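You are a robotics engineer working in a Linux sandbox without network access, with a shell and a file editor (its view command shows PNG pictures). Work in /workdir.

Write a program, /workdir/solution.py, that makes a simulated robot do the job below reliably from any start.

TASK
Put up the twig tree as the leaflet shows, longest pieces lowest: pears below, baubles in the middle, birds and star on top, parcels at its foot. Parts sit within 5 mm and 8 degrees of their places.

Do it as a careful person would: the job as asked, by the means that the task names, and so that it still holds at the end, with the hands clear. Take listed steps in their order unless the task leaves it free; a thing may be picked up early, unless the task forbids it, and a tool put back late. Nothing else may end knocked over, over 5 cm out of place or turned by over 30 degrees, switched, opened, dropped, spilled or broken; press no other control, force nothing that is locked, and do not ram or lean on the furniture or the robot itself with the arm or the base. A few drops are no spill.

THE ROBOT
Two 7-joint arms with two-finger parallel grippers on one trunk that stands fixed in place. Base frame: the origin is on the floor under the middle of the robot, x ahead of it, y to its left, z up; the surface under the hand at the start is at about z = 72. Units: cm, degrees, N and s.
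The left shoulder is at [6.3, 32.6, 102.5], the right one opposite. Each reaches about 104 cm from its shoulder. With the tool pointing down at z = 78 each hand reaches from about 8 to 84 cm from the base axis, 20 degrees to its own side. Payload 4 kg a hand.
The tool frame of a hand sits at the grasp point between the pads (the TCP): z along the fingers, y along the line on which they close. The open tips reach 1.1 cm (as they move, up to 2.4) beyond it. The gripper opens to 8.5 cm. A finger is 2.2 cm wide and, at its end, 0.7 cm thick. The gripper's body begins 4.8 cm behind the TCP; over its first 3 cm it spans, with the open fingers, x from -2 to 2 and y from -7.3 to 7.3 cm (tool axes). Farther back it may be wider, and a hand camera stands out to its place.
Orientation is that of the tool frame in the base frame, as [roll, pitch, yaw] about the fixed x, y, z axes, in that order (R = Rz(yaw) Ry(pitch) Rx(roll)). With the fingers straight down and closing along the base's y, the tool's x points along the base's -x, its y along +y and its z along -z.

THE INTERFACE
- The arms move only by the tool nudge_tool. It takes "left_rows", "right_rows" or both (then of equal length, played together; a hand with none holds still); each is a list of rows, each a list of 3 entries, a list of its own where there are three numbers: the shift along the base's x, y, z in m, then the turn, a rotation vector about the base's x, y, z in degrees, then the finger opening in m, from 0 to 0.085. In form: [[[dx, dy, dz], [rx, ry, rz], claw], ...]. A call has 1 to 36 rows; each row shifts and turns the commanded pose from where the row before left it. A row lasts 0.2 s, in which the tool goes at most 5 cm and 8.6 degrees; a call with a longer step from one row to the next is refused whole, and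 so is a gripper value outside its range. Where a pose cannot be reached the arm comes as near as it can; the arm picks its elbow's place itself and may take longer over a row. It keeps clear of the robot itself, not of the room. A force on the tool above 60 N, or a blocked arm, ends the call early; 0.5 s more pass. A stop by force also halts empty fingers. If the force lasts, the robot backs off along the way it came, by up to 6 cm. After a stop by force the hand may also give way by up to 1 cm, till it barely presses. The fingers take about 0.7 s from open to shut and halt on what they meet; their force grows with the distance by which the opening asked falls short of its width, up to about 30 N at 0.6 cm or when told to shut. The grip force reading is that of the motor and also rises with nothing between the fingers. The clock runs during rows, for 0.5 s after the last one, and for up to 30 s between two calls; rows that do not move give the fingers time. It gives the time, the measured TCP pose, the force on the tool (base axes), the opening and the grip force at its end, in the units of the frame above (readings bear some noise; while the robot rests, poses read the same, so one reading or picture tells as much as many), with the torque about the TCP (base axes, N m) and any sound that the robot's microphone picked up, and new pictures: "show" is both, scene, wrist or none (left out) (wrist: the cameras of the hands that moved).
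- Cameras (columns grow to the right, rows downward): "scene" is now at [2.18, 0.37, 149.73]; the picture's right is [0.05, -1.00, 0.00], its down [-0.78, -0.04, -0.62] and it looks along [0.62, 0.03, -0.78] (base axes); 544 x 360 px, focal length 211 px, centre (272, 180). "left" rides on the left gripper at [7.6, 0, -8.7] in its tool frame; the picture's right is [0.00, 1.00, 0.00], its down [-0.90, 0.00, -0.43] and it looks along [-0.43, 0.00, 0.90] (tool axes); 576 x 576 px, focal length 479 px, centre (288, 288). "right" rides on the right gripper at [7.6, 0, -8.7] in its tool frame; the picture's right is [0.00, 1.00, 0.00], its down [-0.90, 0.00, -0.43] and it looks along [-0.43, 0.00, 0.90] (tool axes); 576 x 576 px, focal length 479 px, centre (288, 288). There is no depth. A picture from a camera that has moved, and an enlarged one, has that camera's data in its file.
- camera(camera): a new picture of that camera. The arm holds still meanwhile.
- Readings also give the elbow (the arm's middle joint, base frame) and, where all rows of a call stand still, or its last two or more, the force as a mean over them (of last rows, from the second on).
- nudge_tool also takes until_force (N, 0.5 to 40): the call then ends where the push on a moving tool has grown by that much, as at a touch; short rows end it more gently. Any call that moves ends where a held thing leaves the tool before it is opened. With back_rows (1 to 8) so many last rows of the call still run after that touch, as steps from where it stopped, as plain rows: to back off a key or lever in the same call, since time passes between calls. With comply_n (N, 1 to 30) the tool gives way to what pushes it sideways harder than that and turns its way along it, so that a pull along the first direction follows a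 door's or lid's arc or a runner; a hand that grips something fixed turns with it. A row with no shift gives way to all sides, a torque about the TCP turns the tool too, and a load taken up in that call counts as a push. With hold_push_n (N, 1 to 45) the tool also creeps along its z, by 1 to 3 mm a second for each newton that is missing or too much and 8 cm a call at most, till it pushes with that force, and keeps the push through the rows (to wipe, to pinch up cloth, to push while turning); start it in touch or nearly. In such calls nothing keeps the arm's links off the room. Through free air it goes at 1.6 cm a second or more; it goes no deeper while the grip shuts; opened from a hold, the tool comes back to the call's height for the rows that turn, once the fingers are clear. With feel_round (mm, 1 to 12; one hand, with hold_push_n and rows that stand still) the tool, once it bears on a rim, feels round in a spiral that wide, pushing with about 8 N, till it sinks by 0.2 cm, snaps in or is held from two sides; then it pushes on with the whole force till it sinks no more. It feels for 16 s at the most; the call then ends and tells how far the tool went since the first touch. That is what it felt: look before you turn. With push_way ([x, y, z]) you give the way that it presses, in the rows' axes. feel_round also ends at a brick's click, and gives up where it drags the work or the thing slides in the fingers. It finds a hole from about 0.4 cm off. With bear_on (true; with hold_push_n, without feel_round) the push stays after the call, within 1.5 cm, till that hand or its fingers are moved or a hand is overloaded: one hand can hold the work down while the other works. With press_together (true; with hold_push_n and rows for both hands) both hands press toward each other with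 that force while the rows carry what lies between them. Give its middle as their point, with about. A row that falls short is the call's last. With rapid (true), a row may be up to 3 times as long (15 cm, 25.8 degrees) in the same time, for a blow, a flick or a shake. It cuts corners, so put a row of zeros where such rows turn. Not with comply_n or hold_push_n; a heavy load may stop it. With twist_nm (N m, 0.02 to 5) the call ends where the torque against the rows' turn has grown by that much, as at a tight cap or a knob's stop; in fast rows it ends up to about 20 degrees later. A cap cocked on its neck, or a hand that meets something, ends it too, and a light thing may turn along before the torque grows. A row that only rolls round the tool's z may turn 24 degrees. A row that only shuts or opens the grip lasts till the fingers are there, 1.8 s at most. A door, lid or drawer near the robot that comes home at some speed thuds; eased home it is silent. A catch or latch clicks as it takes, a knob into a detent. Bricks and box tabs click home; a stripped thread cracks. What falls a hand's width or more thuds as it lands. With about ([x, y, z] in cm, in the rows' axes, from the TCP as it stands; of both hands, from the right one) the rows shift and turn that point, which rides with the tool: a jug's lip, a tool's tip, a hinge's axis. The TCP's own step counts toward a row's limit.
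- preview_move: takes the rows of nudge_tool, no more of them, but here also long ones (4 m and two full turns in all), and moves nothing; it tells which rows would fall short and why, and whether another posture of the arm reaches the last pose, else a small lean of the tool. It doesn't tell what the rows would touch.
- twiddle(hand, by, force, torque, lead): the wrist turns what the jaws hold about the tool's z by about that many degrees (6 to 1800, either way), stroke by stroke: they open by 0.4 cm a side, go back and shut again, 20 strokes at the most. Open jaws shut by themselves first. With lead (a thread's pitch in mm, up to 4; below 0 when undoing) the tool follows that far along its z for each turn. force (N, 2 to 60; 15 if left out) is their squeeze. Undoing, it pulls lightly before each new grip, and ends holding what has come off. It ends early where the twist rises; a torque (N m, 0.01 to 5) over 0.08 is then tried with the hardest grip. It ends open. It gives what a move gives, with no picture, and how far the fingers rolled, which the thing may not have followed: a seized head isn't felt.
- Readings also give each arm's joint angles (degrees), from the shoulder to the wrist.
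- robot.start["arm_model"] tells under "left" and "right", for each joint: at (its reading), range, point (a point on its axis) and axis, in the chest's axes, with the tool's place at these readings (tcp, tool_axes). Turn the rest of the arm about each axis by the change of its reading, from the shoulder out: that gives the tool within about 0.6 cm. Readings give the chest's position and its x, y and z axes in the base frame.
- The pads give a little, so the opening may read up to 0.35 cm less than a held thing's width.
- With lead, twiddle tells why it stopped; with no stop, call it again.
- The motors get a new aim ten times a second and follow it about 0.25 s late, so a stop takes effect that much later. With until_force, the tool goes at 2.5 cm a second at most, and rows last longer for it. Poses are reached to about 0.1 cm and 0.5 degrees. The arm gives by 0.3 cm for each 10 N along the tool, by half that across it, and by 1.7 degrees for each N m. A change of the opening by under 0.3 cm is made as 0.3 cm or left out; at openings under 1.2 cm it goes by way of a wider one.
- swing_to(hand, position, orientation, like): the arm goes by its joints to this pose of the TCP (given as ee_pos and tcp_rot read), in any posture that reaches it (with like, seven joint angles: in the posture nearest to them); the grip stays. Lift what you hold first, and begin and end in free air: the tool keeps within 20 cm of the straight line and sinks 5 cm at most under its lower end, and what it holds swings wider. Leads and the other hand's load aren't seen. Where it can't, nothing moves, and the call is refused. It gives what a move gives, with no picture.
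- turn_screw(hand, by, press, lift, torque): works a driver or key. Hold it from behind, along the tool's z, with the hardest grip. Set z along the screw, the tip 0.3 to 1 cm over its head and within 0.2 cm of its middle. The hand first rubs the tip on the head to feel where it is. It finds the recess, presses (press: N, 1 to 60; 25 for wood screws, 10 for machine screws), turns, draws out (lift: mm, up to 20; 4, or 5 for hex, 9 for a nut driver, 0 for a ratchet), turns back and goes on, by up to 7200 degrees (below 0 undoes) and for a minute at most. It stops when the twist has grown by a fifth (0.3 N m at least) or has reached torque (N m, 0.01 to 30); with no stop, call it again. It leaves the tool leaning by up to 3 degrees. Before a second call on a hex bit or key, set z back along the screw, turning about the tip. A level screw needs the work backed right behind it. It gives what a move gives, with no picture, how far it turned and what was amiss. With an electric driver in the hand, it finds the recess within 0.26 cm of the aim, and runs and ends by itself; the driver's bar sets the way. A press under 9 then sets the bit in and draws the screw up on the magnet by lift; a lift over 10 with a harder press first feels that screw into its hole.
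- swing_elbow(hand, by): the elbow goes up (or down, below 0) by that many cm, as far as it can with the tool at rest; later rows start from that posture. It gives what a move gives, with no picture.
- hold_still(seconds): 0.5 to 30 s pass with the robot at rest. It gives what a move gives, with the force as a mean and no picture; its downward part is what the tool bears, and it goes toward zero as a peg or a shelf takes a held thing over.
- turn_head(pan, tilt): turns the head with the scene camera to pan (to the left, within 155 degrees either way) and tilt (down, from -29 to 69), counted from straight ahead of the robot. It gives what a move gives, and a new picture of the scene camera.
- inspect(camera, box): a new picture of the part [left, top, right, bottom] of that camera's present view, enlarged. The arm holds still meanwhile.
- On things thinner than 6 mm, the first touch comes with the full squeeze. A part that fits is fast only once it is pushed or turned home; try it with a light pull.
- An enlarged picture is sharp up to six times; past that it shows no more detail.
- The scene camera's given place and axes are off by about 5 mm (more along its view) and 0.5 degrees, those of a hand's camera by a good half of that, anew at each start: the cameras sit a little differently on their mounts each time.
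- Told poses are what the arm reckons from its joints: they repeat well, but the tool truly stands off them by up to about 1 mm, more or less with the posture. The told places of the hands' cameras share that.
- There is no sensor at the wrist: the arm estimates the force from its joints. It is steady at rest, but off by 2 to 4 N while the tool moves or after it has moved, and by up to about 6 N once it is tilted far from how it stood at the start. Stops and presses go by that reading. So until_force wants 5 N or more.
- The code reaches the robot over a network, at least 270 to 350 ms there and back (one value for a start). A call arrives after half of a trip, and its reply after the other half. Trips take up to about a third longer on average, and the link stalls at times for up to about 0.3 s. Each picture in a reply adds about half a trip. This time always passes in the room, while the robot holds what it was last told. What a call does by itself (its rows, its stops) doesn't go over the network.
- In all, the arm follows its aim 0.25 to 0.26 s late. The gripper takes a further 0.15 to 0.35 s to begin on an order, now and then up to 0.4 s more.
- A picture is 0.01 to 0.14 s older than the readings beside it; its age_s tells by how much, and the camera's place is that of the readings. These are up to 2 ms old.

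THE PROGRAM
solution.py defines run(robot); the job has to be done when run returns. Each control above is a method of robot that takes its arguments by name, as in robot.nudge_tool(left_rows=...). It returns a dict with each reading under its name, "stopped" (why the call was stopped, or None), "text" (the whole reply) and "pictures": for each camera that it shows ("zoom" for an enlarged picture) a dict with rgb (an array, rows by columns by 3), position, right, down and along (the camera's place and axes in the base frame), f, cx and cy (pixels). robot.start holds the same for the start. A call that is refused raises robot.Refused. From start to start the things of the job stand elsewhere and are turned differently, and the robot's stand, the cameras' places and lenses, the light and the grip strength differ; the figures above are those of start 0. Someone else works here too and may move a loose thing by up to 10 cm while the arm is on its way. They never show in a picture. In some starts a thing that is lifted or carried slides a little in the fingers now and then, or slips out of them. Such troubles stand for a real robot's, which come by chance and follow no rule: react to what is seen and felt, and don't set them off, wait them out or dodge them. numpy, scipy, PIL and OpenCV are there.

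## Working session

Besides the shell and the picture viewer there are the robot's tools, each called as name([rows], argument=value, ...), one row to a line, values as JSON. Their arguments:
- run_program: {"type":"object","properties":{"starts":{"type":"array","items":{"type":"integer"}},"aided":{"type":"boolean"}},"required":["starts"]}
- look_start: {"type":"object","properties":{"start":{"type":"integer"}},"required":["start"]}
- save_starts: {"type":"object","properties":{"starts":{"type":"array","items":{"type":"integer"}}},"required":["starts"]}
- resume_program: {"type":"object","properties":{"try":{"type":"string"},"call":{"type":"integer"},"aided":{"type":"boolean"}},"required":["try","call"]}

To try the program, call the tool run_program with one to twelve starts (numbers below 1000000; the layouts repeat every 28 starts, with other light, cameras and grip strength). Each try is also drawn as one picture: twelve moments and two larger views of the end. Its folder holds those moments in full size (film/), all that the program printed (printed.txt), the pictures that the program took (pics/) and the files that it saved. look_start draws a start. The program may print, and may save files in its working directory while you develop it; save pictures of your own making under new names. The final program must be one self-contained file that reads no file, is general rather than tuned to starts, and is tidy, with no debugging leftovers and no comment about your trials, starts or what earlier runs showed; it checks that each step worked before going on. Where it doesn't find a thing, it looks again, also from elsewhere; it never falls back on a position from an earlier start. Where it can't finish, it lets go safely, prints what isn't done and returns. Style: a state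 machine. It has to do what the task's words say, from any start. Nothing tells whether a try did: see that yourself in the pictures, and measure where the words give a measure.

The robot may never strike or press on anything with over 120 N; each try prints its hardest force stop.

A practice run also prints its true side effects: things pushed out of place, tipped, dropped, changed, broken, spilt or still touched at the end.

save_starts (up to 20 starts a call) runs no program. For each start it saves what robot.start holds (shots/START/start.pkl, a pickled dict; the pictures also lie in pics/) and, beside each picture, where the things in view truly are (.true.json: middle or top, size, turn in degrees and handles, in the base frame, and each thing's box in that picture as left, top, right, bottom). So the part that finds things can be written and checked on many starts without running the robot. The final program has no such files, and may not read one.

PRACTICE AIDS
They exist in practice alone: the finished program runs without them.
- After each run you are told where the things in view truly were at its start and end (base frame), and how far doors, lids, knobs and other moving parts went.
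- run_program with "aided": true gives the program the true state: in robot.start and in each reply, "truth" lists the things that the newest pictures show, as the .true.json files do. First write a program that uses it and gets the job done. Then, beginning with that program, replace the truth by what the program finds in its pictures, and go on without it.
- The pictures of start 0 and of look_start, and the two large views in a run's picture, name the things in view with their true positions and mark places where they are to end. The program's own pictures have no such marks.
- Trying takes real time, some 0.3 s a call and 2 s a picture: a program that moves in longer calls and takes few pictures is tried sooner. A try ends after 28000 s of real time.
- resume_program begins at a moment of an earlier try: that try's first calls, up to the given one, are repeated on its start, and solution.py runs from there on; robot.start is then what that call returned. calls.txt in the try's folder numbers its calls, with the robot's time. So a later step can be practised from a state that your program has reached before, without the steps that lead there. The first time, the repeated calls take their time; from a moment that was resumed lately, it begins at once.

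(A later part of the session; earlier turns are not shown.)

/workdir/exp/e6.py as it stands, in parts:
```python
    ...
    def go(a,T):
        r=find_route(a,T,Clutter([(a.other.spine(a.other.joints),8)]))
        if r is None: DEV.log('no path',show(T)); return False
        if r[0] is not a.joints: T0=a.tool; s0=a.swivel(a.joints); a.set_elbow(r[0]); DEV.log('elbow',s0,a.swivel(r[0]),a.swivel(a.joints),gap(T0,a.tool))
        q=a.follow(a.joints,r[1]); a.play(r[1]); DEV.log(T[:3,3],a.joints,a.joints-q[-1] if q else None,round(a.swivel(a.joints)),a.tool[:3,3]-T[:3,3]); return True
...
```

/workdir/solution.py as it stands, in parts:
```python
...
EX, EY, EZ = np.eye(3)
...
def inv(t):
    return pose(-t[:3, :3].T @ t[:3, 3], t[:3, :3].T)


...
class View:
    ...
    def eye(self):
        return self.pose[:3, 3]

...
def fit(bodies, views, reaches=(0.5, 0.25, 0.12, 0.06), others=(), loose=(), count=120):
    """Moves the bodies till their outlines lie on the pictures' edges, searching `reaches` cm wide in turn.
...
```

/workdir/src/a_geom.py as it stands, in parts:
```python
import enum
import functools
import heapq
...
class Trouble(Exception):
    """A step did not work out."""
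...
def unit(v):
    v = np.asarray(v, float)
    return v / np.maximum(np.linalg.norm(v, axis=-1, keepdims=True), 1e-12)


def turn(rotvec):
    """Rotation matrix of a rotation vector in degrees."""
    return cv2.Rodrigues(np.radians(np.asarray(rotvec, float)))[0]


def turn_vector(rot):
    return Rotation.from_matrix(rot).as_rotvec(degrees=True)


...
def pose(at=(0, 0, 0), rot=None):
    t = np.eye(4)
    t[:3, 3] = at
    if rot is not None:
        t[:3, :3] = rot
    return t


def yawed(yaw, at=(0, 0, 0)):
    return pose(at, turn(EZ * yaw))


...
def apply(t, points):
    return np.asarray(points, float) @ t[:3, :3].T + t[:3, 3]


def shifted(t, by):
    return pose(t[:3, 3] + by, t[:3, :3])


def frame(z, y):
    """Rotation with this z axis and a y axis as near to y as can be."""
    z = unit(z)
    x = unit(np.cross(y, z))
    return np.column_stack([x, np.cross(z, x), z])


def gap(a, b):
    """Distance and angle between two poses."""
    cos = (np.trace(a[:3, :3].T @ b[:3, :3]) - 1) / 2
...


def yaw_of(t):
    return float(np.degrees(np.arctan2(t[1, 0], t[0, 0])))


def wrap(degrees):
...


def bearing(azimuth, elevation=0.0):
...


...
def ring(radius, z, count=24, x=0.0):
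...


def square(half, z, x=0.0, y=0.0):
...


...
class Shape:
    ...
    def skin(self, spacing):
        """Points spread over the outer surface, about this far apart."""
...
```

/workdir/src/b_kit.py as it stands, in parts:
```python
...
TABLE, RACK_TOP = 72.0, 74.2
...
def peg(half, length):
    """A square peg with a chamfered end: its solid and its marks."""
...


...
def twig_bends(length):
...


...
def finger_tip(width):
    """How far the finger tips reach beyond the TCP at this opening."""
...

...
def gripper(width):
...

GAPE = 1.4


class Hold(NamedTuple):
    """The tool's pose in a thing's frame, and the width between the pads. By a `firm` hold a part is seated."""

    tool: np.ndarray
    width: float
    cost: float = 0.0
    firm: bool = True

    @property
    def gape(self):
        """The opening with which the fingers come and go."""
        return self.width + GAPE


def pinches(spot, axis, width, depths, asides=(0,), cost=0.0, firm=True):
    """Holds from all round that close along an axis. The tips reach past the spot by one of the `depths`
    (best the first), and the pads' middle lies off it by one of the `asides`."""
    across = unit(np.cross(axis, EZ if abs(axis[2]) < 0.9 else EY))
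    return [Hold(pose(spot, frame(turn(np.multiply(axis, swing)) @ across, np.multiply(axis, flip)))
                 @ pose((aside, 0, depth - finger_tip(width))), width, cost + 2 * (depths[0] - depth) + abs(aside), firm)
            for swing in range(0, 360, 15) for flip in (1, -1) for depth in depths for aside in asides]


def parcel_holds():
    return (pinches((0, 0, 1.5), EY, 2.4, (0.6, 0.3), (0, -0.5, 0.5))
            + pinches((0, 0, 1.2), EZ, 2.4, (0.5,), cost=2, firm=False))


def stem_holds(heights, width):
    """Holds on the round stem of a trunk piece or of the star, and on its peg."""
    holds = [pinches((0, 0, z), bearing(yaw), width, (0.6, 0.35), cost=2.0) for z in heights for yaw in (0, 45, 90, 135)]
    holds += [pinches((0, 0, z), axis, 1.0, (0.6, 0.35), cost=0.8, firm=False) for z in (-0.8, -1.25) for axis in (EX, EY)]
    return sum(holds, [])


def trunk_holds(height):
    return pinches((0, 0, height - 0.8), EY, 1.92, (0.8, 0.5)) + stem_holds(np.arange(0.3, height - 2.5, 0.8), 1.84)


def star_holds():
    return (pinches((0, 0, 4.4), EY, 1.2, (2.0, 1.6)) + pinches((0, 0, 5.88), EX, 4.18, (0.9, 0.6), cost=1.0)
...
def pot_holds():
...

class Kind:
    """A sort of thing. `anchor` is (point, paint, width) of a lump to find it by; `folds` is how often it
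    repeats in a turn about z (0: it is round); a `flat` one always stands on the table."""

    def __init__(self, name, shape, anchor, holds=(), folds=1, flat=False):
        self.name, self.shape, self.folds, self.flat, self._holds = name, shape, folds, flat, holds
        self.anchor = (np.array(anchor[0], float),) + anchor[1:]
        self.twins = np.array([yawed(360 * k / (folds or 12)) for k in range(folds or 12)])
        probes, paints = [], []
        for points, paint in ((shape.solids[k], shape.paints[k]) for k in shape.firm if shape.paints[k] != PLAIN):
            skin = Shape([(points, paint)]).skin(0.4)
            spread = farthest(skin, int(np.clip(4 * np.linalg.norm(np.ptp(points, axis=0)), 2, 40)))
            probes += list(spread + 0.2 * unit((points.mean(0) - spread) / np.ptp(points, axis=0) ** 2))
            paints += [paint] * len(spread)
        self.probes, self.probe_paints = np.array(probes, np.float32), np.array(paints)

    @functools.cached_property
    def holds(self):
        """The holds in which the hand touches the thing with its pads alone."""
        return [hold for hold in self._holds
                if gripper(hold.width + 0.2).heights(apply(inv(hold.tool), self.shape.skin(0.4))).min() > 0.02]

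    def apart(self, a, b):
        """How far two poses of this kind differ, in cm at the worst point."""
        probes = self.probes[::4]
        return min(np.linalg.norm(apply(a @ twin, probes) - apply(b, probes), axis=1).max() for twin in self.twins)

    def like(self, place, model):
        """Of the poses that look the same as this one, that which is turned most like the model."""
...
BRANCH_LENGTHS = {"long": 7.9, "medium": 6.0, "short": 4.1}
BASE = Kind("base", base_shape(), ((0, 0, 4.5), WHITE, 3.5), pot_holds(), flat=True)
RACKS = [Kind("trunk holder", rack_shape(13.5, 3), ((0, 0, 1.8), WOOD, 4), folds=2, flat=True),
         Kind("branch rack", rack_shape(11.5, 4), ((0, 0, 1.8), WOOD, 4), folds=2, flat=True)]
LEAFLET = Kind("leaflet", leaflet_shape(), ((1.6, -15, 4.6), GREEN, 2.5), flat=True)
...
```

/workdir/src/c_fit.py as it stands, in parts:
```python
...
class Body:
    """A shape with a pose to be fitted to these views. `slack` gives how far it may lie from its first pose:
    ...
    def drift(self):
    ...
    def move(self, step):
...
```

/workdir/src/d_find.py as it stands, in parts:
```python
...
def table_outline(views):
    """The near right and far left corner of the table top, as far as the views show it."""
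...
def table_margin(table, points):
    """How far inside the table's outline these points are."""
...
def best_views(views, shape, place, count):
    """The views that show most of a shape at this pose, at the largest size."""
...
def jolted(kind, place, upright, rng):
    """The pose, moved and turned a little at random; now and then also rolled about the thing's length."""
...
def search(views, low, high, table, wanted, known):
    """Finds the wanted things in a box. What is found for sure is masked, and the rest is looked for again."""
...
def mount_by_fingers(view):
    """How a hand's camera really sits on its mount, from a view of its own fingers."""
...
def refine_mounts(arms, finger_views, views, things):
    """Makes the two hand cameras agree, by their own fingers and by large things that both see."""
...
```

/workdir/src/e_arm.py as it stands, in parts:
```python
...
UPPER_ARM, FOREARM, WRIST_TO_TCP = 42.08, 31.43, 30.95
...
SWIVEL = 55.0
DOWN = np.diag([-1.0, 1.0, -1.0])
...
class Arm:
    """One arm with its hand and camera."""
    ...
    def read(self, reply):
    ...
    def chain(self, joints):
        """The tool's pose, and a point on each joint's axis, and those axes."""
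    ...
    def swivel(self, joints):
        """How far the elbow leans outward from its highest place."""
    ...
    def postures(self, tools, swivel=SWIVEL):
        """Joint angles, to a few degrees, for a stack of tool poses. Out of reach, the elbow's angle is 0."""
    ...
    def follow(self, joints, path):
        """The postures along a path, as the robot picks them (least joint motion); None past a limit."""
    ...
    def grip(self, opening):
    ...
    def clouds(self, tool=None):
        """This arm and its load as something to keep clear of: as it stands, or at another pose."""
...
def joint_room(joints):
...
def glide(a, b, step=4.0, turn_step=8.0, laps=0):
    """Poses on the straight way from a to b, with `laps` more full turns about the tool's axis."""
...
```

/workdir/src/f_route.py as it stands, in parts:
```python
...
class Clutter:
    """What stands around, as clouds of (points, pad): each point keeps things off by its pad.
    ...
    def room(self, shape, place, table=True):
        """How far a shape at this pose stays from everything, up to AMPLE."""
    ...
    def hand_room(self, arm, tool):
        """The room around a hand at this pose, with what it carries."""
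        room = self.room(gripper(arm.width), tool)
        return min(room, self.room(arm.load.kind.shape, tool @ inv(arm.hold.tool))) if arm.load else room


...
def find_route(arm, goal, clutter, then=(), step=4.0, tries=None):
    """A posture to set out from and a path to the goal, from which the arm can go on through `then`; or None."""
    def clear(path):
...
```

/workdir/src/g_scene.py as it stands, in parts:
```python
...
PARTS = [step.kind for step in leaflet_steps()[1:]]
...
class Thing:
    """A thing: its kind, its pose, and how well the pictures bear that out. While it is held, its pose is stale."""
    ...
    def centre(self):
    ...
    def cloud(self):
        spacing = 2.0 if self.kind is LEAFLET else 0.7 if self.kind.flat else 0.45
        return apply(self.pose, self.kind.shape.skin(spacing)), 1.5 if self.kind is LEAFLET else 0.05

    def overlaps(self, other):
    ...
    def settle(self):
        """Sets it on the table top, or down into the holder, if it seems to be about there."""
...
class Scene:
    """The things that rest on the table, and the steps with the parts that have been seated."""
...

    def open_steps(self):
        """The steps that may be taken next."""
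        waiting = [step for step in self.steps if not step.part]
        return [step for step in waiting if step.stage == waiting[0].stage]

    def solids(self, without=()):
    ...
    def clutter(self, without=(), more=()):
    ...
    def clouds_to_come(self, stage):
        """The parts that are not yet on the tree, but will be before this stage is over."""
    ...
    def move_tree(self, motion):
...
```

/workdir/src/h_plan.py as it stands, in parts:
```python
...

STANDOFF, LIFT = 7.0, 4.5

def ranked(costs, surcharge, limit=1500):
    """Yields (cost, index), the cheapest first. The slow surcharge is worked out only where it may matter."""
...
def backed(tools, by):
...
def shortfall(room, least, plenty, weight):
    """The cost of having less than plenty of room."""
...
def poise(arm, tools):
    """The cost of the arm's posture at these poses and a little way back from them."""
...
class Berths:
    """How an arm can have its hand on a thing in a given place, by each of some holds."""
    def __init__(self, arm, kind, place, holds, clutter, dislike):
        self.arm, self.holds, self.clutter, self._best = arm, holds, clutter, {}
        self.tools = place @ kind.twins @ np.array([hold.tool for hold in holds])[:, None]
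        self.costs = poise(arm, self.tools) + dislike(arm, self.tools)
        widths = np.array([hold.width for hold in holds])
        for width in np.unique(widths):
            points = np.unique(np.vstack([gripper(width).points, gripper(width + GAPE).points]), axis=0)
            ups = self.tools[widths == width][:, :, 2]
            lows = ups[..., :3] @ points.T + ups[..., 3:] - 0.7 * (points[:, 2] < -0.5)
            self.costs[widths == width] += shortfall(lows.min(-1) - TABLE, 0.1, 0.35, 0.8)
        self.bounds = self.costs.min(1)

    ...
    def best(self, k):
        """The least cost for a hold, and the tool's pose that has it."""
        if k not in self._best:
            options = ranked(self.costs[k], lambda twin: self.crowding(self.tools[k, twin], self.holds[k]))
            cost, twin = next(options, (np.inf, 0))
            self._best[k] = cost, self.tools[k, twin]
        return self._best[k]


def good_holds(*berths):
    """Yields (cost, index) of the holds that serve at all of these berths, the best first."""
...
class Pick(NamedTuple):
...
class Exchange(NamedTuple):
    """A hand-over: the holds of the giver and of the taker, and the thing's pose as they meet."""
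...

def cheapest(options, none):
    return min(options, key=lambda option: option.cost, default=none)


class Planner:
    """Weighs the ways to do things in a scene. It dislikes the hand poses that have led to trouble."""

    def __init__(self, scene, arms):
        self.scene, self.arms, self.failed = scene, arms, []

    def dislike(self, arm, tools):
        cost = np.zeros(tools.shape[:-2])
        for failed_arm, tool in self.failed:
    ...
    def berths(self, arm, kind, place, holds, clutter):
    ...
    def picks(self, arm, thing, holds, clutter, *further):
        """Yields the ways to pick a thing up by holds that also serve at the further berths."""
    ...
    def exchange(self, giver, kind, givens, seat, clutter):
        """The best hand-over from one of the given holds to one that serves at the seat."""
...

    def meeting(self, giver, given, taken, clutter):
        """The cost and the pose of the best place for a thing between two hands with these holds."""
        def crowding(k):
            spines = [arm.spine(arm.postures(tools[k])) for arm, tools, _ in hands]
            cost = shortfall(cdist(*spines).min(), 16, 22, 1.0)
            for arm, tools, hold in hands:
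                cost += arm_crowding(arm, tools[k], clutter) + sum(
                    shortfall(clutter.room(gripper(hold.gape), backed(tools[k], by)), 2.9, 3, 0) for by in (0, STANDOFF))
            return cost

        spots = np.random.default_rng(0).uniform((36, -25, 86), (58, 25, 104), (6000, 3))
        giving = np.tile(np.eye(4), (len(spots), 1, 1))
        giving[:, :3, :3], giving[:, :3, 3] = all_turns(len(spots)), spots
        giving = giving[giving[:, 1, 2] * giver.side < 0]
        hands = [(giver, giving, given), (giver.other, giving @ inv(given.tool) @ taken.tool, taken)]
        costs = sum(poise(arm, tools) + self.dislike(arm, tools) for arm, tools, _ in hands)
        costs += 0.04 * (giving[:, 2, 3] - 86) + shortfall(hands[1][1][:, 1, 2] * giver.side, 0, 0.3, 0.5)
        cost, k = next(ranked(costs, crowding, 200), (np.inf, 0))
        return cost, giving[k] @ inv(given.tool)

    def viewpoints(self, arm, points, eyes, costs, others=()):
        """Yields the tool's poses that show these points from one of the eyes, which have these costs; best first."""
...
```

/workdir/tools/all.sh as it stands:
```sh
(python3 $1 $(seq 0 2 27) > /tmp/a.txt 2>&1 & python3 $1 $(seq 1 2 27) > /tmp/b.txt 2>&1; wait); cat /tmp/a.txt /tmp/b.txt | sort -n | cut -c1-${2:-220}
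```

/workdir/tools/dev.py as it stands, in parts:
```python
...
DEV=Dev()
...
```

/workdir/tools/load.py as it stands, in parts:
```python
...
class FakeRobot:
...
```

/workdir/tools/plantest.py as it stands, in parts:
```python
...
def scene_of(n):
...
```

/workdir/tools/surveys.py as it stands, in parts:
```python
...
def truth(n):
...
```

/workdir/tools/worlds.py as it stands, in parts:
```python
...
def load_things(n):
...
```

```bash
cd /workdir && python3 - <<'E'
p='/workdir/src/b_kit.py'; s=open(p).read()
i=s.index('GAPE = 1.4'); j=s.index('class Kind:')
s=s[:i]+'''class Hold(NamedTuple):
    """The tool's pose in a thing's frame, the `spot` of the thing that lies between the pads, its width there,
    and the opening with which the fingers come and go. By a `firm` hold a part can be seated."""

    tool: np.ndarray
    spot: tuple
    width: float
    gape: float
    cost: float
    firm: bool


def lifted_clear(tools, width, gape, floor):
    """These tool poses, each slid along its pads till the hand stays above a floor."""
    points = np.unique(np.vstack([gripper(width).points, gripper(gape).points]), axis=0)
    ups = tools[..., 2, :3]
    lack = floor - tools[..., 2, 3] - (ups @ points.T - 0.7 * (points[:, 2] < -0.5)).min(-1)
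    slide = ups * [1, 0, 1] * (np.maximum(lack, 0) / np.maximum(1 - ups[..., 1] ** 2, 1e-3))[..., None]
    tools = tools.copy()
    tools[..., :3, 3] += (tools[..., :3, :3] @ slide[..., None])[..., 0]
    return tools


def cover(tools, spots, width):
    """How far inside the pads' outline these spots lie."""
    local = ((spots - tools[..., :3, 3])[..., None, :] @ tools[..., :3, :3])[..., 0, :]
    beyond = np.stack([np.abs(local[..., 0]) - 0.6, local[..., 2] + 0.5 - finger_tip(width)], -1)
    return 0.5 - np.linalg.norm(np.maximum(beyond, 0), axis=-1) - np.minimum(beyond.max(-1), 0)


def pinches(spot, axes, width, depth, cost=0.0, floor=-99.0, firm=True):
    """Holds from all round that close along one of the axes, with the tips `depth` past the spot but above the floor."""
    tools = np.array([pose(spot, frame(turn(axis * swing) @ np.cross(axis, EZ if abs(axis[2]) < 0.9 else EY), axis * flip))
                      for axis in axes for swing in range(0, 360, 15) for flip in (1, -1)])
    tools = tools @ pose((0, 0, depth - finger_tip(width)))
    return [Hold(tool, spot, width, width + play, cost + extra, firm) for play, extra in ((1.4, 0), (0.7, 1.2))
            for tool in lifted_clear(tools, width, width + play, floor) if cover(tool, spot, width) > 0.15]


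def about(axis, start, step):
    """Closing axes that lie `step` degrees apart round an axis."""
    return [turn(unit(axis) * roll) @ start for roll in range(0, 180, step)]


def parcel_holds():
    return pinches((0, 0, 1.7), [EY], 2.4, 0.8, floor=0.9) + pinches((0, 0, 1.2), [EZ], 2.4, 0.6, 2.0, firm=False)


def stem_holds(heights, width):
    """Holds on the round stem of a trunk piece or of the star, and on its peg."""
    holds = [pinches((0, 0, z), about(EZ, EX, 30), width, 0.65, 2.0, floor=0.25) for z in heights]
    return sum(holds, []) + pinches((0, 0, -1.1), [EX, EY], 1.0, 0.6, 0.8, firm=False)


def trunk_holds(height):
    return pinches((0, 0, height - 0.8), [EY], 1.92, 0.8) + stem_holds(np.arange(0.6, height - 2.5, 1.0), 1.84)


def star_holds():
    return pinches((0, 0, 4.4), [EY], 1.2, 2.0) + pinches((0, 0, 5.88), [EX], 4.18, 0.9, 1.0) + stem_holds([1.5], 1.2)


def branch_holds(length):
    bends = twig_bends(length)
    holds = pinches((0, 0, 0.85), [EY], 1.3, 0.6, floor=0.28) + pinches((0, 0, -1.1), [EX, EY], 0.6, 0.6, 0.7, firm=False)
    for a, b, cost in zip(bends, bends[1:], (1.5, 0.5, 1.0)):
        holds += pinches((a + b) / 2, about(b - a, EY, 15), 0.7, 0.65, cost, firm=False)
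    return holds + pinches((length, 0, 3.3), about(EZ, EY, 30), 1.42, 0.5, 3.0, firm=False)


def ornament_holds(height, width, skews=(0,)):
    return sum((pinches((0, 0, height), [bearing(90 + skew, lean)], width, 0.7, abs(skew) / 20 + abs(lean) / 5)
                for skew in skews for lean in (0, -10, 10)), [])


'''+s[j:]
s=s.replace("pot_holds(), flat=True)","pinches((0, 0, 4.5), about(EZ, EX, 15), 5.2, 1.2), flat=True)")
open(p,'w').write(s)

p='/workdir/src/h_plan.py'; s=open(p).read()
i=s.index('        self.costs = poise(arm, self.tools) + dislike'); j=s.index('        self.bounds =')
s=s[:i]+'''        self.costs = np.zeros(self.tools.shape[:2])
        sizes = np.array([(hold.width, hold.gape) for hold in holds])
        spots = (place @ kind.twins @ np.array([(*hold.spot, 1) for hold in holds])[:, None, :, None])[..., :3, 0]
        for size in np.unique(sizes, axis=0):
            group = (sizes == size).all(1)
            self.tools[group] = lifted_clear(self.tools[group], *size, TABLE + 0.15)
            self.costs[group] = shortfall(cover(self.tools[group], spots[group], size[0]), 0.12, 0.6, 2.0)
        possible = np.isfinite(self.costs)
        self.costs[possible] += poise(arm, self.tools[possible]) + dislike(arm, self.tools[possible])
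'''+s[j:]
open(p,'w').write(s)
p='/workdir/src/g_scene.py'; s=open(p).read()
s=s.replace('''        spacing = 2.0 if self.kind is LEAFLET else 0.7 if self.kind.flat else 0.45
        return apply(self.pose, self.kind.shape.skin(spacing)), 1.5 if self.kind is LEAFLET else 0.05
''','''        spacing, pad = (1.4, 0.6) if self.kind is LEAFLET else (0.7, 0.05) if self.kind.flat else (0.45, 0.05)
        return apply(self.pose, self.kind.shape.skin(spacing)), pad
''')
open(p,'w').write(s)
E
cat > /tmp/t.py <<'E'
_m=__name__; __name__='x'; exec(open('/workdir/tools/plantest.py').read())
out=[]
for n in range(28):
    sc,pl=scene_of(n); L=[t for t in sc.things if t.kind is LEAFLET]; T=[t for t in truth(n) if 'leaf' in t['name'] or 'instr' in t['name']]
    if L and T: 
        t=min(T,key=lambda t:abs(t['centre'][1])); out.append(f"{n}:{(inv(L[0].pose)@np.r_[t['centre'],1])[:2].round(1)},{wrap((t['yaw']-yaw_of(L[0].pose))*4)/4:.1f}")
print(*out); print(T)
E
python3 /tmp/t.py; time bash tools/all.sh tools/plantest.py
```

```text
[]
0 [65. 13.] 6s NOPICK lpi [73.  0.] lpi:XX(pinf,s0) mbr:4 mbr:6h sbr:8h sbr:XX(p1,s1)
1 [43.  7.] 7s mbr:XX(p2,s1) sbr:6h sbr:8h
2 [58. -1.] 6s mbr:4 mbr:5h sbr:6h sbr:XX(p1,s1)
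3 [47. -8.] 4s mbr:5h sbr:7h sbr:8h
4 [67.  5.] 5s ppa:XX(p0,sinf) mbr:5h mbr:XX(p8,s1) sbr:7h sbr:9h sst:11
5 [68.  3.] 7s mbr:XX(p4,s1) mbr:XX(p1,s1) sbr:9h sbr:8h bbi:XX(p2,s0)
6 [65.  3.] 4s NOPICK mbr [57. 19.] lbr:5 mbr:6h mbr:XX(pinf,s1) sbr:9h sbr:XX(p3,s1) sst:XX(p0,s0)
7 [71. -6.] 4s mbr:10h sbr:8h sbr:10h
8 [61. -1.] 4s mbr:XX(p1,s1) sbr:6h sbr:6h
9 [61.  2.] 4s mbr:XX(p3,s1) sbr:6h sbr:11h bba:4
10 [61. 11.] 3s mbr:XX(p1,s1) sbr:7h sbr:10h
11 [69.  9.] 7s mbr:5h mbr:XX(p1,s1) sbr:6h ppe:5
12 [59.  6.] 4s lbr:6h lbr:7h mbr:4h mbr:XX(p2,s1) sbr:7h sbr:8h
13 [58. -6.] 7s lbr:XX(p3,s1) mbr:XX(p1,s1) sbr:8h sbr:6h
14 [72.  6.] 6s mbr:6 mbr:XX(p1,s2) sbr:9h sbr:7h ppe:6 bbi:4
15 [61.  9.] 5s mbr:6h mbr:XX(p3,s1) sbr:8h sbr:7h
16 [74. 10.] 6s NOPICK sst [80. -1.] rpa:XX(p0,sinf) lbr:4 lbr:7h mbr:XX(p1,s1) spi:4 sbr:7h sbr:XX(p1,s3) sst:XX(pinf,s1) bba:XX(p0,s1) bbi:XX(p0,s2)
17 [57.  8.] 6s lbr:9h mbr:5h mbr:4 sbr:6h sst:7
18 [73. -9.] 8s mbr:5 mbr:7h sbr:5h sbr:XX(p1,s1) sst:7 ppe:XX(p0,sinf)
19 [71.  3.] 4s NOPICK sbr [97. 26.] mbr:4 mbr:8h sbr:7h sbr:XX(pinf,s2)
20 [67. -5.] 4s lbr:4h mbr:5h sbr:6h sbr:13h sst:XX(pinf,s0)
21 [60. -7.] 5s mbr:4h sbr:8h sbr:9h
22 [61. 15.] 5s mbr:4 sbr:8h sbr:6h bbi:XX(p0,s0)
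23 [63.  2.] 10s lpi:5 lbr:XX(p3,s1) mbr:9h sbr:6h sbr:XX(p1,s1) ppe:4
24 [52. -0.] 3s mbr:4h sbr:8h
25 [65.  7.] 6s mbr:XX(p1,s1) mbr:4 sbr:8h sbr:8h bbi:XX(p0,s0)
26 [59. -1.] 5s lbr:XX(p5,s1) mbr:4h mbr:7 sbr:7h sbr:8h
27 [63. -7.] 5s mbr:4 mbr:5h sbr:6h sbr:XX(p1,s1) ppe:4
real	1m23.363s
user	2m32.554s
sys	0m3.239s
```

```bash
cd /workdir && cat > /tmp/t.py <<'E'
_m=__name__; __name__='x'; exec(open('/workdir/tools/plantest.py').read())
def dbg(n,name,stage):
    sc,pl=scene_of(n)
    for t in sc.loose:
        if t.kind.name!=name: continue
        st=[s for s in sc.steps if s.kind is t.kind][0]; cl=sc.clutter([t],sc.clouds_to_come(st.stage-1)); print(n,name,t.pose[:3,3],t.pose[2,:3],round(yaw_of(t.pose)))
        firm=[h for h in t.kind.holds if h.firm]
        for a in pl.arms:
            ps=list(itertools.islice(pl.picks(a,t,t.kind.holds,cl),60))
            for p in ps[:60:14]: print('    ',round(p.cost,1),p.hold.width,p.hold.spot,p.hold.tool[:3,2],p.hold.tool[:3,1])
            seat=pl.berths(a.other,t.kind,st.place,firm,cl); gs=list(good_holds(seat))
            m=pl.meeting; res=[]
            def mm(*x): r=m(*x); res.append(round(float(r[0]),1)); return r
            pl.meeting=mm
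            e=pl.exchange(a,t.kind,[p.hold._replace(cost=p.cost) for p in ps],seat,cl); print('  ',a.name,' n',len(ps),'takens',len(gs),'exch',e.cost,res); del pl.meeting
dbg(8,'medium branch',0); dbg(10,'medium branch',0); dbg(27,'short branch',0)
print({t['name'] for n in range(28) for t in truth(n)})
E
python3 /tmp/t.py
```

```text
8 medium branch [52.509 27.254 73.809] [-0.136  0.     0.991] -29
     0.5 1.3 (0, 0, 0.85) [ 0. -0. -1.] [ 0. -1. -0.]
     2.0 1.3 (0, 0, 0.85) [-0.259 -0.    -0.966] [ 0. -1. -0.]
     3.2 0.7 [3.57 0.   1.36] [ 0.322 -0.701 -0.636] [-0.199 -0.707  0.679]
     3.4 1.42 (6.0, 0, 3.3) [ 0. -0. -1.] [-1.  0.  0.]
     3.6 0.7 [3.57 0.   1.36] [ 0.322 -0.701 -0.636] [ 0.199  0.707 -0.679]
   left  n 60 takens 18 exch inf []
     3.5 1.42 (6.0, 0, 3.3) [ 0.129  0.224 -0.966] [ 0.866 -0.5   -0.   ]
     4.7 1.42 (6.0, 0, 3.3) [ 0.129  0.224 -0.966] [-0.866  0.5    0.   ]
     5.4 1.42 (6.0, 0, 3.3) [-0.25   0.433 -0.866] [0.866 0.5   0.   ]
   right  n 36 takens 18 exch 10.939701156914591 [1.5]
8 medium branch [73.3    5.918 73.479] [-0.489 -0.496  0.718] 79
     0.9 0.7 [3.57 0.   1.36] [ 0.427  0.49  -0.76 ] [ 0.14  -0.866 -0.48 ]
     3.8 1.42 (6.0, 0, 3.3) [ 0.612  0.354 -0.707] [-0.5    0.866 -0.   ]
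   left  n 24 takens 18 exch inf []
   right  n 0 takens 18 exch inf []
10 medium branch [57.145 47.49  73.509] [-0.502 -0.472  0.725] -112
     0.9 0.7 [3.57 0.   1.36] [ 0.427  0.49  -0.76 ] [ 0.14  -0.866 -0.48 ]
     2.8 0.7 [3.57 0.   1.36] [ 0.181  0.499 -0.847] [-0.14   0.866  0.48 ]
     4.2 1.42 (6.0, 0, 3.3) [ 0.433  0.25  -0.866] [-0.5    0.866 -0.   ]
     6.8 1.42 (6.0, 0, 3.3) [ 0.433  0.75  -0.5  ] [ 0.866 -0.5    0.   ]
   left  n 49 takens 14 exch inf []
   right  n 0 takens 18 exch inf []
10 medium branch [82.1   35.261 73.536] [-0.478 -0.448  0.755] 121
     1.1 0.7 [3.57 0.   1.36] [ 0.181  0.499 -0.847] [-0.14   0.866  0.48 ]
     3.1 1.3 (0, 0, 0.85) [ 0. -0. -1.] [-0. -1. -0.]
     4.7 1.42 (6.0, 0, 3.3) [ 0.25   0.433 -0.866] [-0.866  0.5    0.   ]
     6.6 1.42 (6.0, 0, 3.3) [ 0. -0. -1.] [ 0.866 -0.5   -0.   ]
   left  n 46 takens 14 exch inf []
   right  n 0 takens 18 exch inf []
27 short branch [45.666 16.579 72.739] [ 0.153  0.988 -0.015] -45
     0.7 0.7 [2.439 0.    1.36 ] [ 0. -1.  0.] [-0.394 -0.     0.919]
     2.6 0.7 [2.439 0.    1.36 ] [ 0.12  -0.966 -0.23 ] [-0.38  -0.259  0.888]
     3.6 0.7 [2.439 0.    1.36 ] [ 0.12  -0.966 -0.23 ] [ 0.38   0.259 -0.888]
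     5.3 0.6 (0, 0, -1.1) [ 0.    -0.707  0.707] [ 1. -0. -0.]
   left  n 44 takens 18 exch 5.535584986162687 [2.7]
     0.7 0.7 [2.439 0.    1.36 ] [ 0. -1.  0.] [ 0.394  0.    -0.919]
     2.2 0.7 [2.439 0.    1.36 ] [ 0. -1.  0.] [ 0.394  0.    -0.919]
     3.1 0.7 [2.439 0.    1.36 ] [-0.46  -0.866 -0.197] [ 0.394  0.    -0.919]
   right  n 34 takens 14 exch 5.648220275786867 [2.6]
27 short branch [ 48.524 -11.001  72.732] [ 0.172  0.985 -0.004] -2
     1.7 0.7 [2.439 0.    1.36 ] [ 0.121 -0.938  0.325] [-0.38   0.259  0.888]
     4.6 1.42 (4.1, 0, 3.3) [-0.    -0.966 -0.259] [-1.  0.  0.]
   left  n 19 takens 18 exch 9.68473775207372 [1.5]
     1.7 0.7 [2.439 0.    1.36 ] [-0.121 -0.938 -0.325] [-0.38  -0.259  0.888]
     3.9 0.7 [2.439 0.    1.36 ] [ 0.354 -0.846  0.398] [ 0.38  -0.259 -0.888]
   right  n 25 takens 14 exch 6.062234878262549 [1.7]
{'short trunk piece', 'tree bauble', 'long trunk piece', 'tree bird', 'tree pear', 'tiny parcel', 'medium branch', 'short branch', 'medium trunk piece', 'tree base', 'long branch'}
```

```bash
cd /workdir && python3 - <<'E'
p='/workdir/src/b_kit.py'; s=open(p).read()
s=s.replace('''    and the opening with which the fingers come and go. By a `firm` hold a part can be seated."""
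''','''    and the opening with which the fingers come and go. By a `firm` hold a part can be seated.
    A `flush` one is on flat faces, which the pads square up."""
''').replace('''    firm: bool

''','''    firm: bool
    flush: bool

    def seen_from(self, change):
        """The same hold in another frame."""
        return self._replace(tool=change @ self.tool, spot=tuple(apply(change, self.spot)))

''')
s=s.replace("floor=-99.0, firm=True):","floor=-99.0, firm=True, flush=False):").replace("cost + extra, firm) for","cost + extra, firm, flush) for")
s=s.replace("Hold(tool, spot, width","Hold(tool, tuple(spot), width")
s=s.replace("2.4, 0.8, floor=0.9) + pinches((0, 0, 1.2), [EZ], 2.4, 0.6, 2.0, firm=False)","2.4, 0.8, floor=0.9, flush=True) + pinches((0, 0, 1.2), [EZ], 2.4, 0.6, 2.0, firm=False)")
s=s.replace("    return pinches((0, 0, height - 0.8), [EY], 1.92, 0.8) + stem_holds(np.arange(0.6, height - 2.5, 1.0), 1.84)",
"    return pinches((0, 0, height - 0.8), [EY], 1.92, 0.8, flush=True) + stem_holds(np.arange(0.6, height - 2.5), 1.84)")
s=s.replace('''    holds = pinches((0, 0, 0.85), [EY], 1.3, 0.6, floor=0.28) + pinches((0, 0, -1.1), [EX, EY], 0.6, 0.6, 0.7, firm=False)
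''','''    holds = pinches((0, 0, 0.85), [EY], 1.3, 0.6, floor=0.28, flush=True)
    holds += pinches((0, 0, -1.1), [EX, EY], 0.6, 0.6, 0.7, firm=False)
''')
s=s.replace('''    def apart(self, a, b):''','''    @functools.cached_property
    def firm_holds(self):
        return [hold for hold in self.holds if hold.firm]

    def apart(self, a, b):''')
open(p,'w').write(s)

p='/workdir/src/f_route.py'; s=open(p).read()
s=s.replace("room = self.room(gripper(arm.width), tool)","room = self.room(gripper(max(arm.width, arm.opening)), tool)")
open(p,'w').write(s)

p='/workdir/src/h_plan.py'; s=open(p).read()
i=s.index('class Planner:'); j=s.index('    def meeting(')
s=s[:i]+'''def off_line(points, a, b):
    """How far these points lie from the stretch between a and b, seen from above."""
    points, a, b = points[..., :2], a[:2], b[:2]
    along = np.clip((points - a) @ (b - a) / max((b - a) @ (b - a), 1e-9), 0, 1)
    return np.linalg.norm(points - a - along[..., None] * (b - a), axis=-1)


class Planner:
    """Weighs the ways to do things in a scene. It dislikes the hand poses that have led to trouble."""

    def __init__(self, scene, arms):
        self.scene, self.arms, self.failed = scene, arms, []

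    def dislike(self, arm, tools):
        cost = np.zeros(tools.shape[:-2])
        for failed_arm, tool in self.failed:
            if failed_arm is arm:
                near = np.linalg.norm(tools[..., :3, 3] - tool[:3, 3], axis=-1) < 8
                cost += 1.5 * near * ((tools[..., :3, :3] * tool[:3, :3]).sum((-1, -2)) > 2.8)
        return cost

    def berths(self, arm, kind, place, holds, clutter):
        return Berths(arm, kind, place, holds, clutter, self.dislike)

    def picks(self, arm, thing, holds, clutter, *further):
        """Yields the ways to pick a thing up by holds that also serve at the further berths."""
        start = self.berths(arm, thing.kind, thing.pose, holds, clutter)
        for cost, k in good_holds(start, *further):
            yield Pick(cost, arm, thing, start.best(k)[1])

    def any_pick(self, thing, more=()):
        clutter = self.scene.clutter([thing], more)
        return cheapest(next(self.picks(arm, thing, thing.kind.holds, clutter), NO_PICK) for arm in self.arms)

    def pick_for(self, thing, step, more=()):
        """The best way to pick a thing up for a step: to seat it with the same hand, or else to hand it over."""
        kind, clutter = thing.kind, self.scene.clutter([thing], more)
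        seats = {arm: self.berths(arm, kind, step.place, kind.firm_holds, clutter) for arm in self.arms}
        options = [next(self.picks(arm, thing, kind.firm_holds, clutter, seats[arm]), NO_PICK) for arm in self.arms]
        for arm in self.arms:
            if cheapest(options).cost > 5:
                picks = itertools.islice(self.picks(arm, thing, kind.holds, clutter), 60)
                found = self.exchange(arm, kind, [pick.hold._replace(cost=pick.cost) for pick in picks],
                                      seats[arm.other], clutter)
                options.append(Pick(found.cost + 1, arm, thing, found.given))
        return cheapest(options)

    def berth(self, arm, place, more=()):
        """The cost of bringing what the arm holds to a place, and its hold as it then is in that place's frame."""
        return self.berths(arm, arm.load.kind, place, [arm.hold], self.scene.clutter(more=more)).best(0)

    def handing(self, arm, step):
        """The best way to hand what the arm holds to the other, for a step."""
        clutter = self.scene.clutter()
        seat = self.berths(arm.other, step.kind, step.place, step.kind.firm_holds, clutter)
        return self.exchange(arm, step.kind, [arm.hold._replace(cost=0)], seat, clutter)

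    def exchange(self, giver, kind, givens, seat, clutter):
        """The best hand-over from one of the given holds to one that serves at the seat."""
        @functools.cache
        def giving_hand(k):
            return Clutter([(apply(givens[k].tool, gripper(givens[k].width + 0.6).skin(0.6)), 0.0)], free=True)

        def closeness(index):
            k, taken = pairs[index]
            rooms = (giving_hand(k).room(gripper(taken.gape), backed(taken.tool, by)) for by in (0, 2, 4))
            return shortfall(min(rooms), 0.2, 0.8, 1.5)

        takens = [seat.holds[k].seen_from(twin)._replace(cost=cost)
                  for cost, k in itertools.islice(good_holds(seat), 80 if givens else 0) for twin in kind.twins]
        pairs = [(k, taken) for k, given in enumerate(givens) for taken in takens
                 if given.tool[:3, 2] @ taken.tool[:3, 2] < 0.45]
        costs = np.array([givens[k].cost + taken.cost for k, taken in pairs])
        options = [Exchange(np.inf)]
        for cost, index in itertools.islice(ranked(costs, closeness, 500), 10):
            given, taken = givens[pairs[index][0]], pairs[index][1]
            extra, place = self.meeting(giver, given, taken, clutter)
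            options.append(Exchange(cost + extra / 2, given, taken, place))
            if extra < 3:
                break
        return cheapest(options)

'''+s[j:]
s=s.replace('''def cheapest(options, none):
    return min(options, key=lambda option: option.cost, default=none)
''','''NO_PICK = Pick(np.inf)


def cheapest(options):
    return min(options, key=lambda option: option.cost, default=NO_PICK)
''')
s=s.replace('''        self.arm, self.holds, self.clutter, self._best = arm, holds, clutter, {}
''','''        self.arm, self.kind, self.place, self.holds, self.clutter, self._best = arm, kind, place, holds, clutter, {}
''').replace('''        """The least cost for a hold, and the tool's pose that has it."""''','''        """The least cost for a hold, and the hold as it then is in the place's frame."""''')
s=s.replace('''            self._best[k] = cost, self.tools[k, twin]
''','''            hold = self.holds[k].seen_from(self.kind.twins[twin])
            self._best[k] = cost, hold._replace(tool=inv(self.place) @ self.tools[k, twin])
''')
s+='''
    def in_the_way(self, site):
        """The things that the base would run into on its way to a site."""
        start = self.scene.base.pose[:3, 3]
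        found = []
        for thing in self.scene.things:
            points = thing.cloud[0]
            passed, now = off_line(points, start, site), off_line(points, start, start)
            if thing not in self.scene.tree and ((passed < BASE_RADIUS + 1) & (passed < now - 0.1)).any():
                found.append(thing)
        return found

    def site(self, stuck):
        """Where to build: within easy reach of both arms, and with little to clear away. `stuck` parts must stay."""
        def clearing(k):
            things = self.in_the_way(sites[k])
            if any(thing.kind.flat or thing in stuck for thing in things):
                return np.inf
            near = [thing for thing in self.scene.things if thing not in things + self.scene.tree
                    and off_line(thing.cloud[0], sites[k], sites[k]).min() < BASE_RADIUS + 3]
            return len(things) + 0.4 * len(near)

        moves = np.array([(x, y, 0) for x in range(-26, 1, 2) for y in range(-16, 17, 2)], float)
        sites = self.scene.base.pose[:3, 3] + moves
        reach = np.max([np.linalg.norm(sites[:, :2] - arm.shoulder[:2], axis=1) for arm in self.arms], axis=0)
        costs = 0.45 * np.maximum(reach - 62, 0) + moves.any(1) + 0.03 * np.linalg.norm(moves, axis=1)
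        costs[moves.any(1) & (sites[:, 0] < 44)] = np.inf
        return sites[next(ranked(costs, clearing))[1]]

    def haul(self, site):
        """The best hold to draw the base to a site by. Far out, the arm bears its weight only with the hand slanted."""
        base, clutter = self.scene.base, self.scene.clutter(self.scene.tree)
        options = []
        for arm in self.arms:
            wrists = [apply(base.pose @ hold.tool, (0, 0, -WRIST_TO_TCP)) for hold in BASE.holds]
            strains = np.maximum(np.linalg.norm(wrists - arm.shoulder, axis=1) - 52, 0) / 6
            holds = [hold._replace(cost=hold.cost + strain) for hold, strain in zip(BASE.holds, strains)]
            way = [self.berths(arm, BASE, shifted(base.pose, share * (site - base.pose[:3, 3])), holds, clutter)
                   for share in (0.33, 0.67, 1.0)]
            options.append(next(self.picks(arm, base, holds, clutter, *way), NO_PICK))
        return cheapest(options)

    def resting_place(self, arm, site):
        """A free place on the table for what the arm holds, as it lay before, from where it will be easy to use."""
        def later_cost(place):
            thing = Thing(kind, place)
            return min(self.pick_for(thing, step, to_come).cost for step in steps if step.stage == steps[0].stage)

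        scene, kind = self.scene, arm.load.kind
        steps = [step for step in scene.steps if step.kind is kind and not step.part]
        to_come = scene.clouds_to_come(steps[0].stage - 1)
        spots = np.array([(x, y, 0) for x in range(36, 65, 2) for y in range(-48, 49, 2)], float)
        others = np.vstack([thing.cloud[0][::3, :2] for thing in scene.things])
        free = np.minimum(cdist(spots[:, :2], others).min(1), table_margin(scene.table, spots) - 4) - kind.shape.radius
        aside = off_line(spots, scene.base.pose[:3, 3], site) - BASE_RADIUS - kind.shape.radius
        costs = shortfall(free, 1.5, 5, 2.0) + shortfall(aside, 3, 10, 1.5) + shortfall(spots[:, 1] * arm.side, -20, 10, 1.0)
        costs += 0.08 * np.abs(spots[:, 0] - 46) + 0.01 * np.linalg.norm(spots - arm.load.centre * [1, 1, 0], axis=1)
        lying = shifted(arm.load.pose, -arm.load.centre)
        lying[2, 3] += TABLE + 0.05 - apply(lying, kind.shape.firm_points)[:, 2].min()
        best = (np.inf, None, None)
        for _ in range(4):
            spot = spots[costs.argmin()]
            places = [yawed(yaw, spot) @ lying for yaw in range(0, 360, 30) if np.isfinite(costs.min())]
            for cost, hold, place in sorted((self.berth(arm, p) + (p,) for p in places), key=lambda option: option[0]):
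                if np.isfinite(cost) and best[0] > 4:
                    best = min(best, (cost / 3 + min(later_cost(place), 50), hold, place), key=lambda option: option[0])
            if best[0] < 9:
                break
            costs[np.linalg.norm(spots - spot, axis=1) < 12] = np.inf
        if best[1] is None:
            raise Trouble(f"there is no free place for the {kind.name}")
        return best[1:]
'''
s=s.replace("STANDOFF, LIFT = 7.0, 4.5","STANDOFF, LIFT, BASE_RADIUS = 7.0, 4.5, 8.2")
open(p,'w').write(s)
E
cat > src/i_work.py <<'E'
# ---------------------------------------------------------------------------
# What the two arms can do: move about, look, take, hand over, seat and put down.
# ---------------------------------------------------------------------------

CONFIRMED = 0.5
GUARD = 12.0


class Astray(Trouble):
    """A thing is not where it was thought to be."""

    def __init__(self, thing):
        super().__init__(f"the {thing.kind.name} is not where it was")
        self.thing = thing


def must(stopped):
    if stopped:
        raise Trouble(f"a move was stopped: {stopped}")


class Worker:
    """The two arms at work in the scene."""

    def __init__(self, robot):
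        self.arms = left, right = [Arm(robot, "left"), Arm(robot, "right")]
        left.other, right.other = right, left
        self.scene = Scene()
        self.planner = Planner(self.scene, self.arms)
        self.aim = None

    # Moving.

    def route(self, arm, goal, then=(), tries=None, spare=1.5):
        """A way to the goal, if the hand has `spare` room from the other arm there and at the poses that follow."""
        other = Clutter(arm.other.clouds(), free=True)
        if min(other.hand_room(arm, tool) for tool in [goal, *then[:1]]) < spare:
            return None
        onward = [tool for a, b in zip([goal, *then], then) for tool in glide(a, b)]
        return find_route(arm, goal, self.scene.clutter(more=arm.other.clouds()), onward, tries=tries)

    def drive(self, arm, route):
        start, path = route
        if start is not arm.joints:
            arm.set_elbow(start)
        must(arm.play(path))
        DEV.log("drive", arm.name, len(path), start is not arm.joints, gap(arm.tool, path[-1]), arm.joints, round(arm.swivel(arm.joints)))  #D
        if gap(arm.tool, path[-1]) > (0.8, 0) or gap(arm.tool, path[-1])[1] > 3:
            raise Trouble(f"the {arm.name} arm fell short of its aim")

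    def travel(self, arm, goal, then=(), make_way=True):
        """Takes the hand to a pose. If there is no way, the other arm and then this one go home first."""
        self.aim = arm, goal
        for parked in [None] + [arm.other] * make_way + [arm]:
            if parked:
                self.park(parked)
            route = self.route(arm, goal, then, tries=12 if make_way and not parked else None)
            if route:
                return self.drive(arm, route)
        raise Trouble(f"the {arm.name} arm finds no way")

    def park(self, arm):
        """Takes the arm to its home, in its usual posture."""
        if gap(arm.tool, arm.home)[0] < 1 and abs(arm.swivel(arm.joints) - SWIVEL) < 20:
            return
        route = self.route(arm, arm.home)
        if route:
            return self.drive(arm, route)
        DEV.log("swing home", arm.name)  #D
        above = shifted(arm.tool, max(106 - arm.tool[2, 3], 0) * EZ + 0.4 * (arm.home - arm.tool)[:3, 3] * [1, 1, 0])
        route = self.route(arm, above)
        if route:
            self.drive(arm, route)
        arm.swing(shifted(arm.home, 8 * EZ))
        must(arm.slide(arm.home, 4))

    def back_off(self, arm):
        """Draws the hand back or up, whichever is clearer."""
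        clutter = self.scene.clutter(more=arm.other.clouds())
        ways = [shifted(arm.tool, LIFT * EZ), backed(arm.tool, LIFT)][::1 if arm.load else -1]
        arm.slide(max(ways, key=lambda way: round(min(clutter.hand_room(arm, t) for t in glide(arm.tool, way, 1.2)), 1)),
                  1.0, until_force=25)

    # Looking.

    def view_from(self, arm, points, distances, azimuths, elevations, others=()):
        """Takes the hand's camera to where it sees these points, from one of these sides. Tells whether it could."""
        sides = list(itertools.product(distances, azimuths, elevations))
        eyes = [points.mean(0) + distance * bearing(azimuth, elevation) for distance, azimuth, elevation in sides]
        costs = [0.05 * abs(distance - distances[0]) + 0.04 * abs(elevation - elevations[0]) for distance, _, elevation in sides]
        for tool in itertools.islice(self.planner.viewpoints(arm, points, eyes, costs, others), 0, 40, 3):
            route = self.route(arm, tool, tries=26)
            if route:
                self.aim = arm, tool
                self.drive(arm, route)
                return True
        return False

    def views_around(self, centre, distance=28, elevations=(65, 50, 80, 35)):
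        """Pictures of a place from four sides, by the empty hands that get there."""
        views, points = [], centre + np.vstack([square(3, 0), square(7, 0)])
        for side in (135, 45, -45, -135):
            for arm in sorted(self.arms, key=lambda arm: -arm.side * (centre[1] + 0.15 * side)):
                if not arm.load and self.view_from(arm, points, (distance, distance + 7), side + np.arange(-40, 41, 20), elevations):
                    views.append(arm.picture())
                    break
        return views

    def survey_views(self, round_):
        """Pictures of the whole table, each round from other places."""
        views, nudge = [], np.array([(0, 0, 0), (5, -7, -3), (-3, 5, 2)][round_ % 3])
        for arm in self.arms:
            self.park(arm.other)
            for k, x in enumerate((36, 48, 60, 70)):
                for y in (46, 28, 10)[::-1 if k % 2 else 1]:
                    lean = turn(EY * -(15 if x + nudge[0] > 62 else 0))
                    stations = (pose(nudge * [1, arm.side, 1] + (x, y * arm.side, z), lean @ DOWN) for z in (100, 107))
                    clutter = self.scene.clutter()
                    routes = (self.route(arm, s, tries=12) for s in stations if clutter.hand_room(arm, s) > 2)
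                    route = next(filter(None, routes), None)
                    if route:
                        self.drive(arm, route)
                        views.append(arm.picture())
        return views

    def confirm(self, thing, views, slack=None):
        """Fits a resting thing anew. Tells whether it is there, or None if the views show too little of it."""
        slack = slack or ((0.4, 0.4, 0.06, 0.3, 0.3, 8) if thing.upright else (0.4, 0.4, 0.08, 4, 4, 8))
        others, rng, best = self.scene.solids([thing]), np.random.default_rng(0), None
        views = best_views(views, *thing.solid, 4)
        for attempt in range(8 if views else 0):
            start = jolted(thing.kind, thing.pose, True, rng) if attempt else thing.pose
            body = Body(thing.kind.shape, start, views, slack)
            fit([body], (0.5, 0.3, 0.15, 0.08), others)
            best = body if best is None or body.score > best.score + 0.05 else best
            if best.score > CONFIRMED + 0.1 or sum(best.seen) < 25:
                break
        DEV.log("confirm", thing.kind.name, best and (round(best.score, 2), best.seen, attempt, show(inv(thing.pose) @ best.pose)))  #D
        if best is None or sum(best.seen) < 25:
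            return None
        if best.score > CONFIRMED:
            thing.pose = thing.kind.like(best.pose, thing.pose)
        return best.score > CONFIRMED

    def take_stock(self, views, low, high, top=82):
        """Checks what is known to lie in a part of the table against new pictures, and looks there for what is missing."""
        scene = self.scene
        low, high = np.maximum(low, scene.table[0]), np.minimum(high, scene.table[1])
        for thing in [scene.base] * bool(scene.base) + [t for t in scene.things if t.kind in RACKS] + scene.loose:
            if (low < thing.centre[:2]).all() and (thing.centre[:2] < high).all() and self.confirm(thing, views) is False:
                self.find_again(thing, views, low - 10 * thing.kind.flat, high + 10 * thing.kind.flat)
        for wanted, bottom, top in (([BASE] + RACKS, 73, 77.5), ([LEAFLET], 73, 80), (PARTS, 72.15, top)):
            wanted = self.missing(wanted)
            if wanted:
                found = search(views, (*low, bottom), (*high, top), scene.table, wanted, scene.things)
                DEV.log("found", [(t.kind.name, round(t.merit, 2), t.pose[:3, 3]) for t in found], "of", len(wanted))  #D
                scene.add(found)

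    def find_again(self, thing, views, low, high):
        """Forgets a part that is gone from its place; the base or a rack is followed to its new place."""
        scene = self.scene
        if not thing.kind.flat:
            return scene.things.remove(thing)
        riders = scene.tree if thing is scene.base else [thing]
        known = [other for other in scene.things if other.kind.flat and other not in riders]
        for found in search(views, (*low, 73), (*high, 77.5), scene.table, [thing.kind], known):
            motion = found.pose @ inv(thing.pose)
            for rider in riders:
                rider.pose = motion @ rider.pose

    def missing(self, kinds):
        kinds = list(kinds)
        for thing in self.scene.things + [arm.load for arm in self.arms if arm.load]:
            if thing.kind in kinds:
                kinds.remove(thing.kind)
        return kinds

    def calibrate(self):
        """Finds how the hands' cameras sit, and the large things on the table. Returns pictures of the table."""
        for arm in self.arms:
            arm.swing(arm.home)
        finger_views = []
        for arm in self.arms:
            arm.grip(3.0)
            finger_views.append(arm.picture())
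            arm.mount = mount_by_fingers(finger_views[-1])
            arm.grip(8.5)
        views = self.survey_views(0)
        table = self.scene.table = table_outline(views)
        large = search(views, (*table[0], 73), (*table[1], 77.5), table, [BASE] + RACKS, [])
        refine_mounts(self.arms, finger_views, views, large)
        self.scene.add(large)
        return views

    def held_body(self, arm, views):
        """What the arm holds, ready to be fitted: the pads fix it across, but it may have slid and turned along them."""
        hold, askew = arm.hold, 0.6 if arm.hold.flush else 4.0
        return Body(arm.load.kind.shape, arm.tool @ inv(hold.tool), views, (0.25, 0.04, 0.25, askew, 6, askew),
                    arm.tool[:3, :3], hold.spot)

    def measure(self, arm, views, frame_arm, parent=None):
        """Fits what the arm holds, and the part that it is to go on, as `frame_arm` sees them. Returns its pose."""
        loose = [view for view in views if view.hand is not frame_arm]
        firsts, rng, best = [view.pose for view in views], np.random.default_rng(0), None
        for attempt in range(10):
            bodies = [self.held_body(arm, views)]
            if frame_arm is not arm:
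                bodies = [Body(arm.load.kind.shape, bodies[0].pose, views, (0.25, 0.25, 0.25, 5, 5, 5), pivot=arm.hold.spot)]
            if parent:
                bodies.append(Body(*parent.solid, views, (0.25, 0.25, 0.15, 0.6, 0.6, 2.5)))
            if attempt:
                bodies[0].move(np.r_[arm.tool[:3, [0, 2]] @ rng.normal(0, 0.3, 2), arm.tool[:3, 1] * rng.normal(0, 0.25)])
            for view, first in zip(views, firsts):
                view.pose = first
            fit(bodies, (0.45, 0.3, 0.15, 0.08, 0.05), self.scene.solids([parent]),
                [(loose, (0.2, 0.2, 0.2, 0.4, 0.4, 0.4))] * bool(loose))
            best = bodies if best is None or bodies[0].score > best[0].score + 0.05 else best
            if best[0].score > CONFIRMED + 0.1:
                break
        DEV.log("measure", arm.load.kind.name, [v.n for v in views], attempt, [(np.round([s or 0 for s in b.scores], 2), b.seen, show(inv(b.first) @ b.pose)) for b in best])  #D
        if best[0].score < CONFIRMED - 0.1:
            raise Trouble(f"the {arm.load.kind.name} is not held as it should be")
        if parent and best[1].score < CONFIRMED - 0.1 and sum(best[1].seen) > 25:
            raise Astray(self.scene.base)
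        if parent:
            self.scene.move_tree(pose(best[1].drift()[:3]))
            parent.pose = best[1].pose
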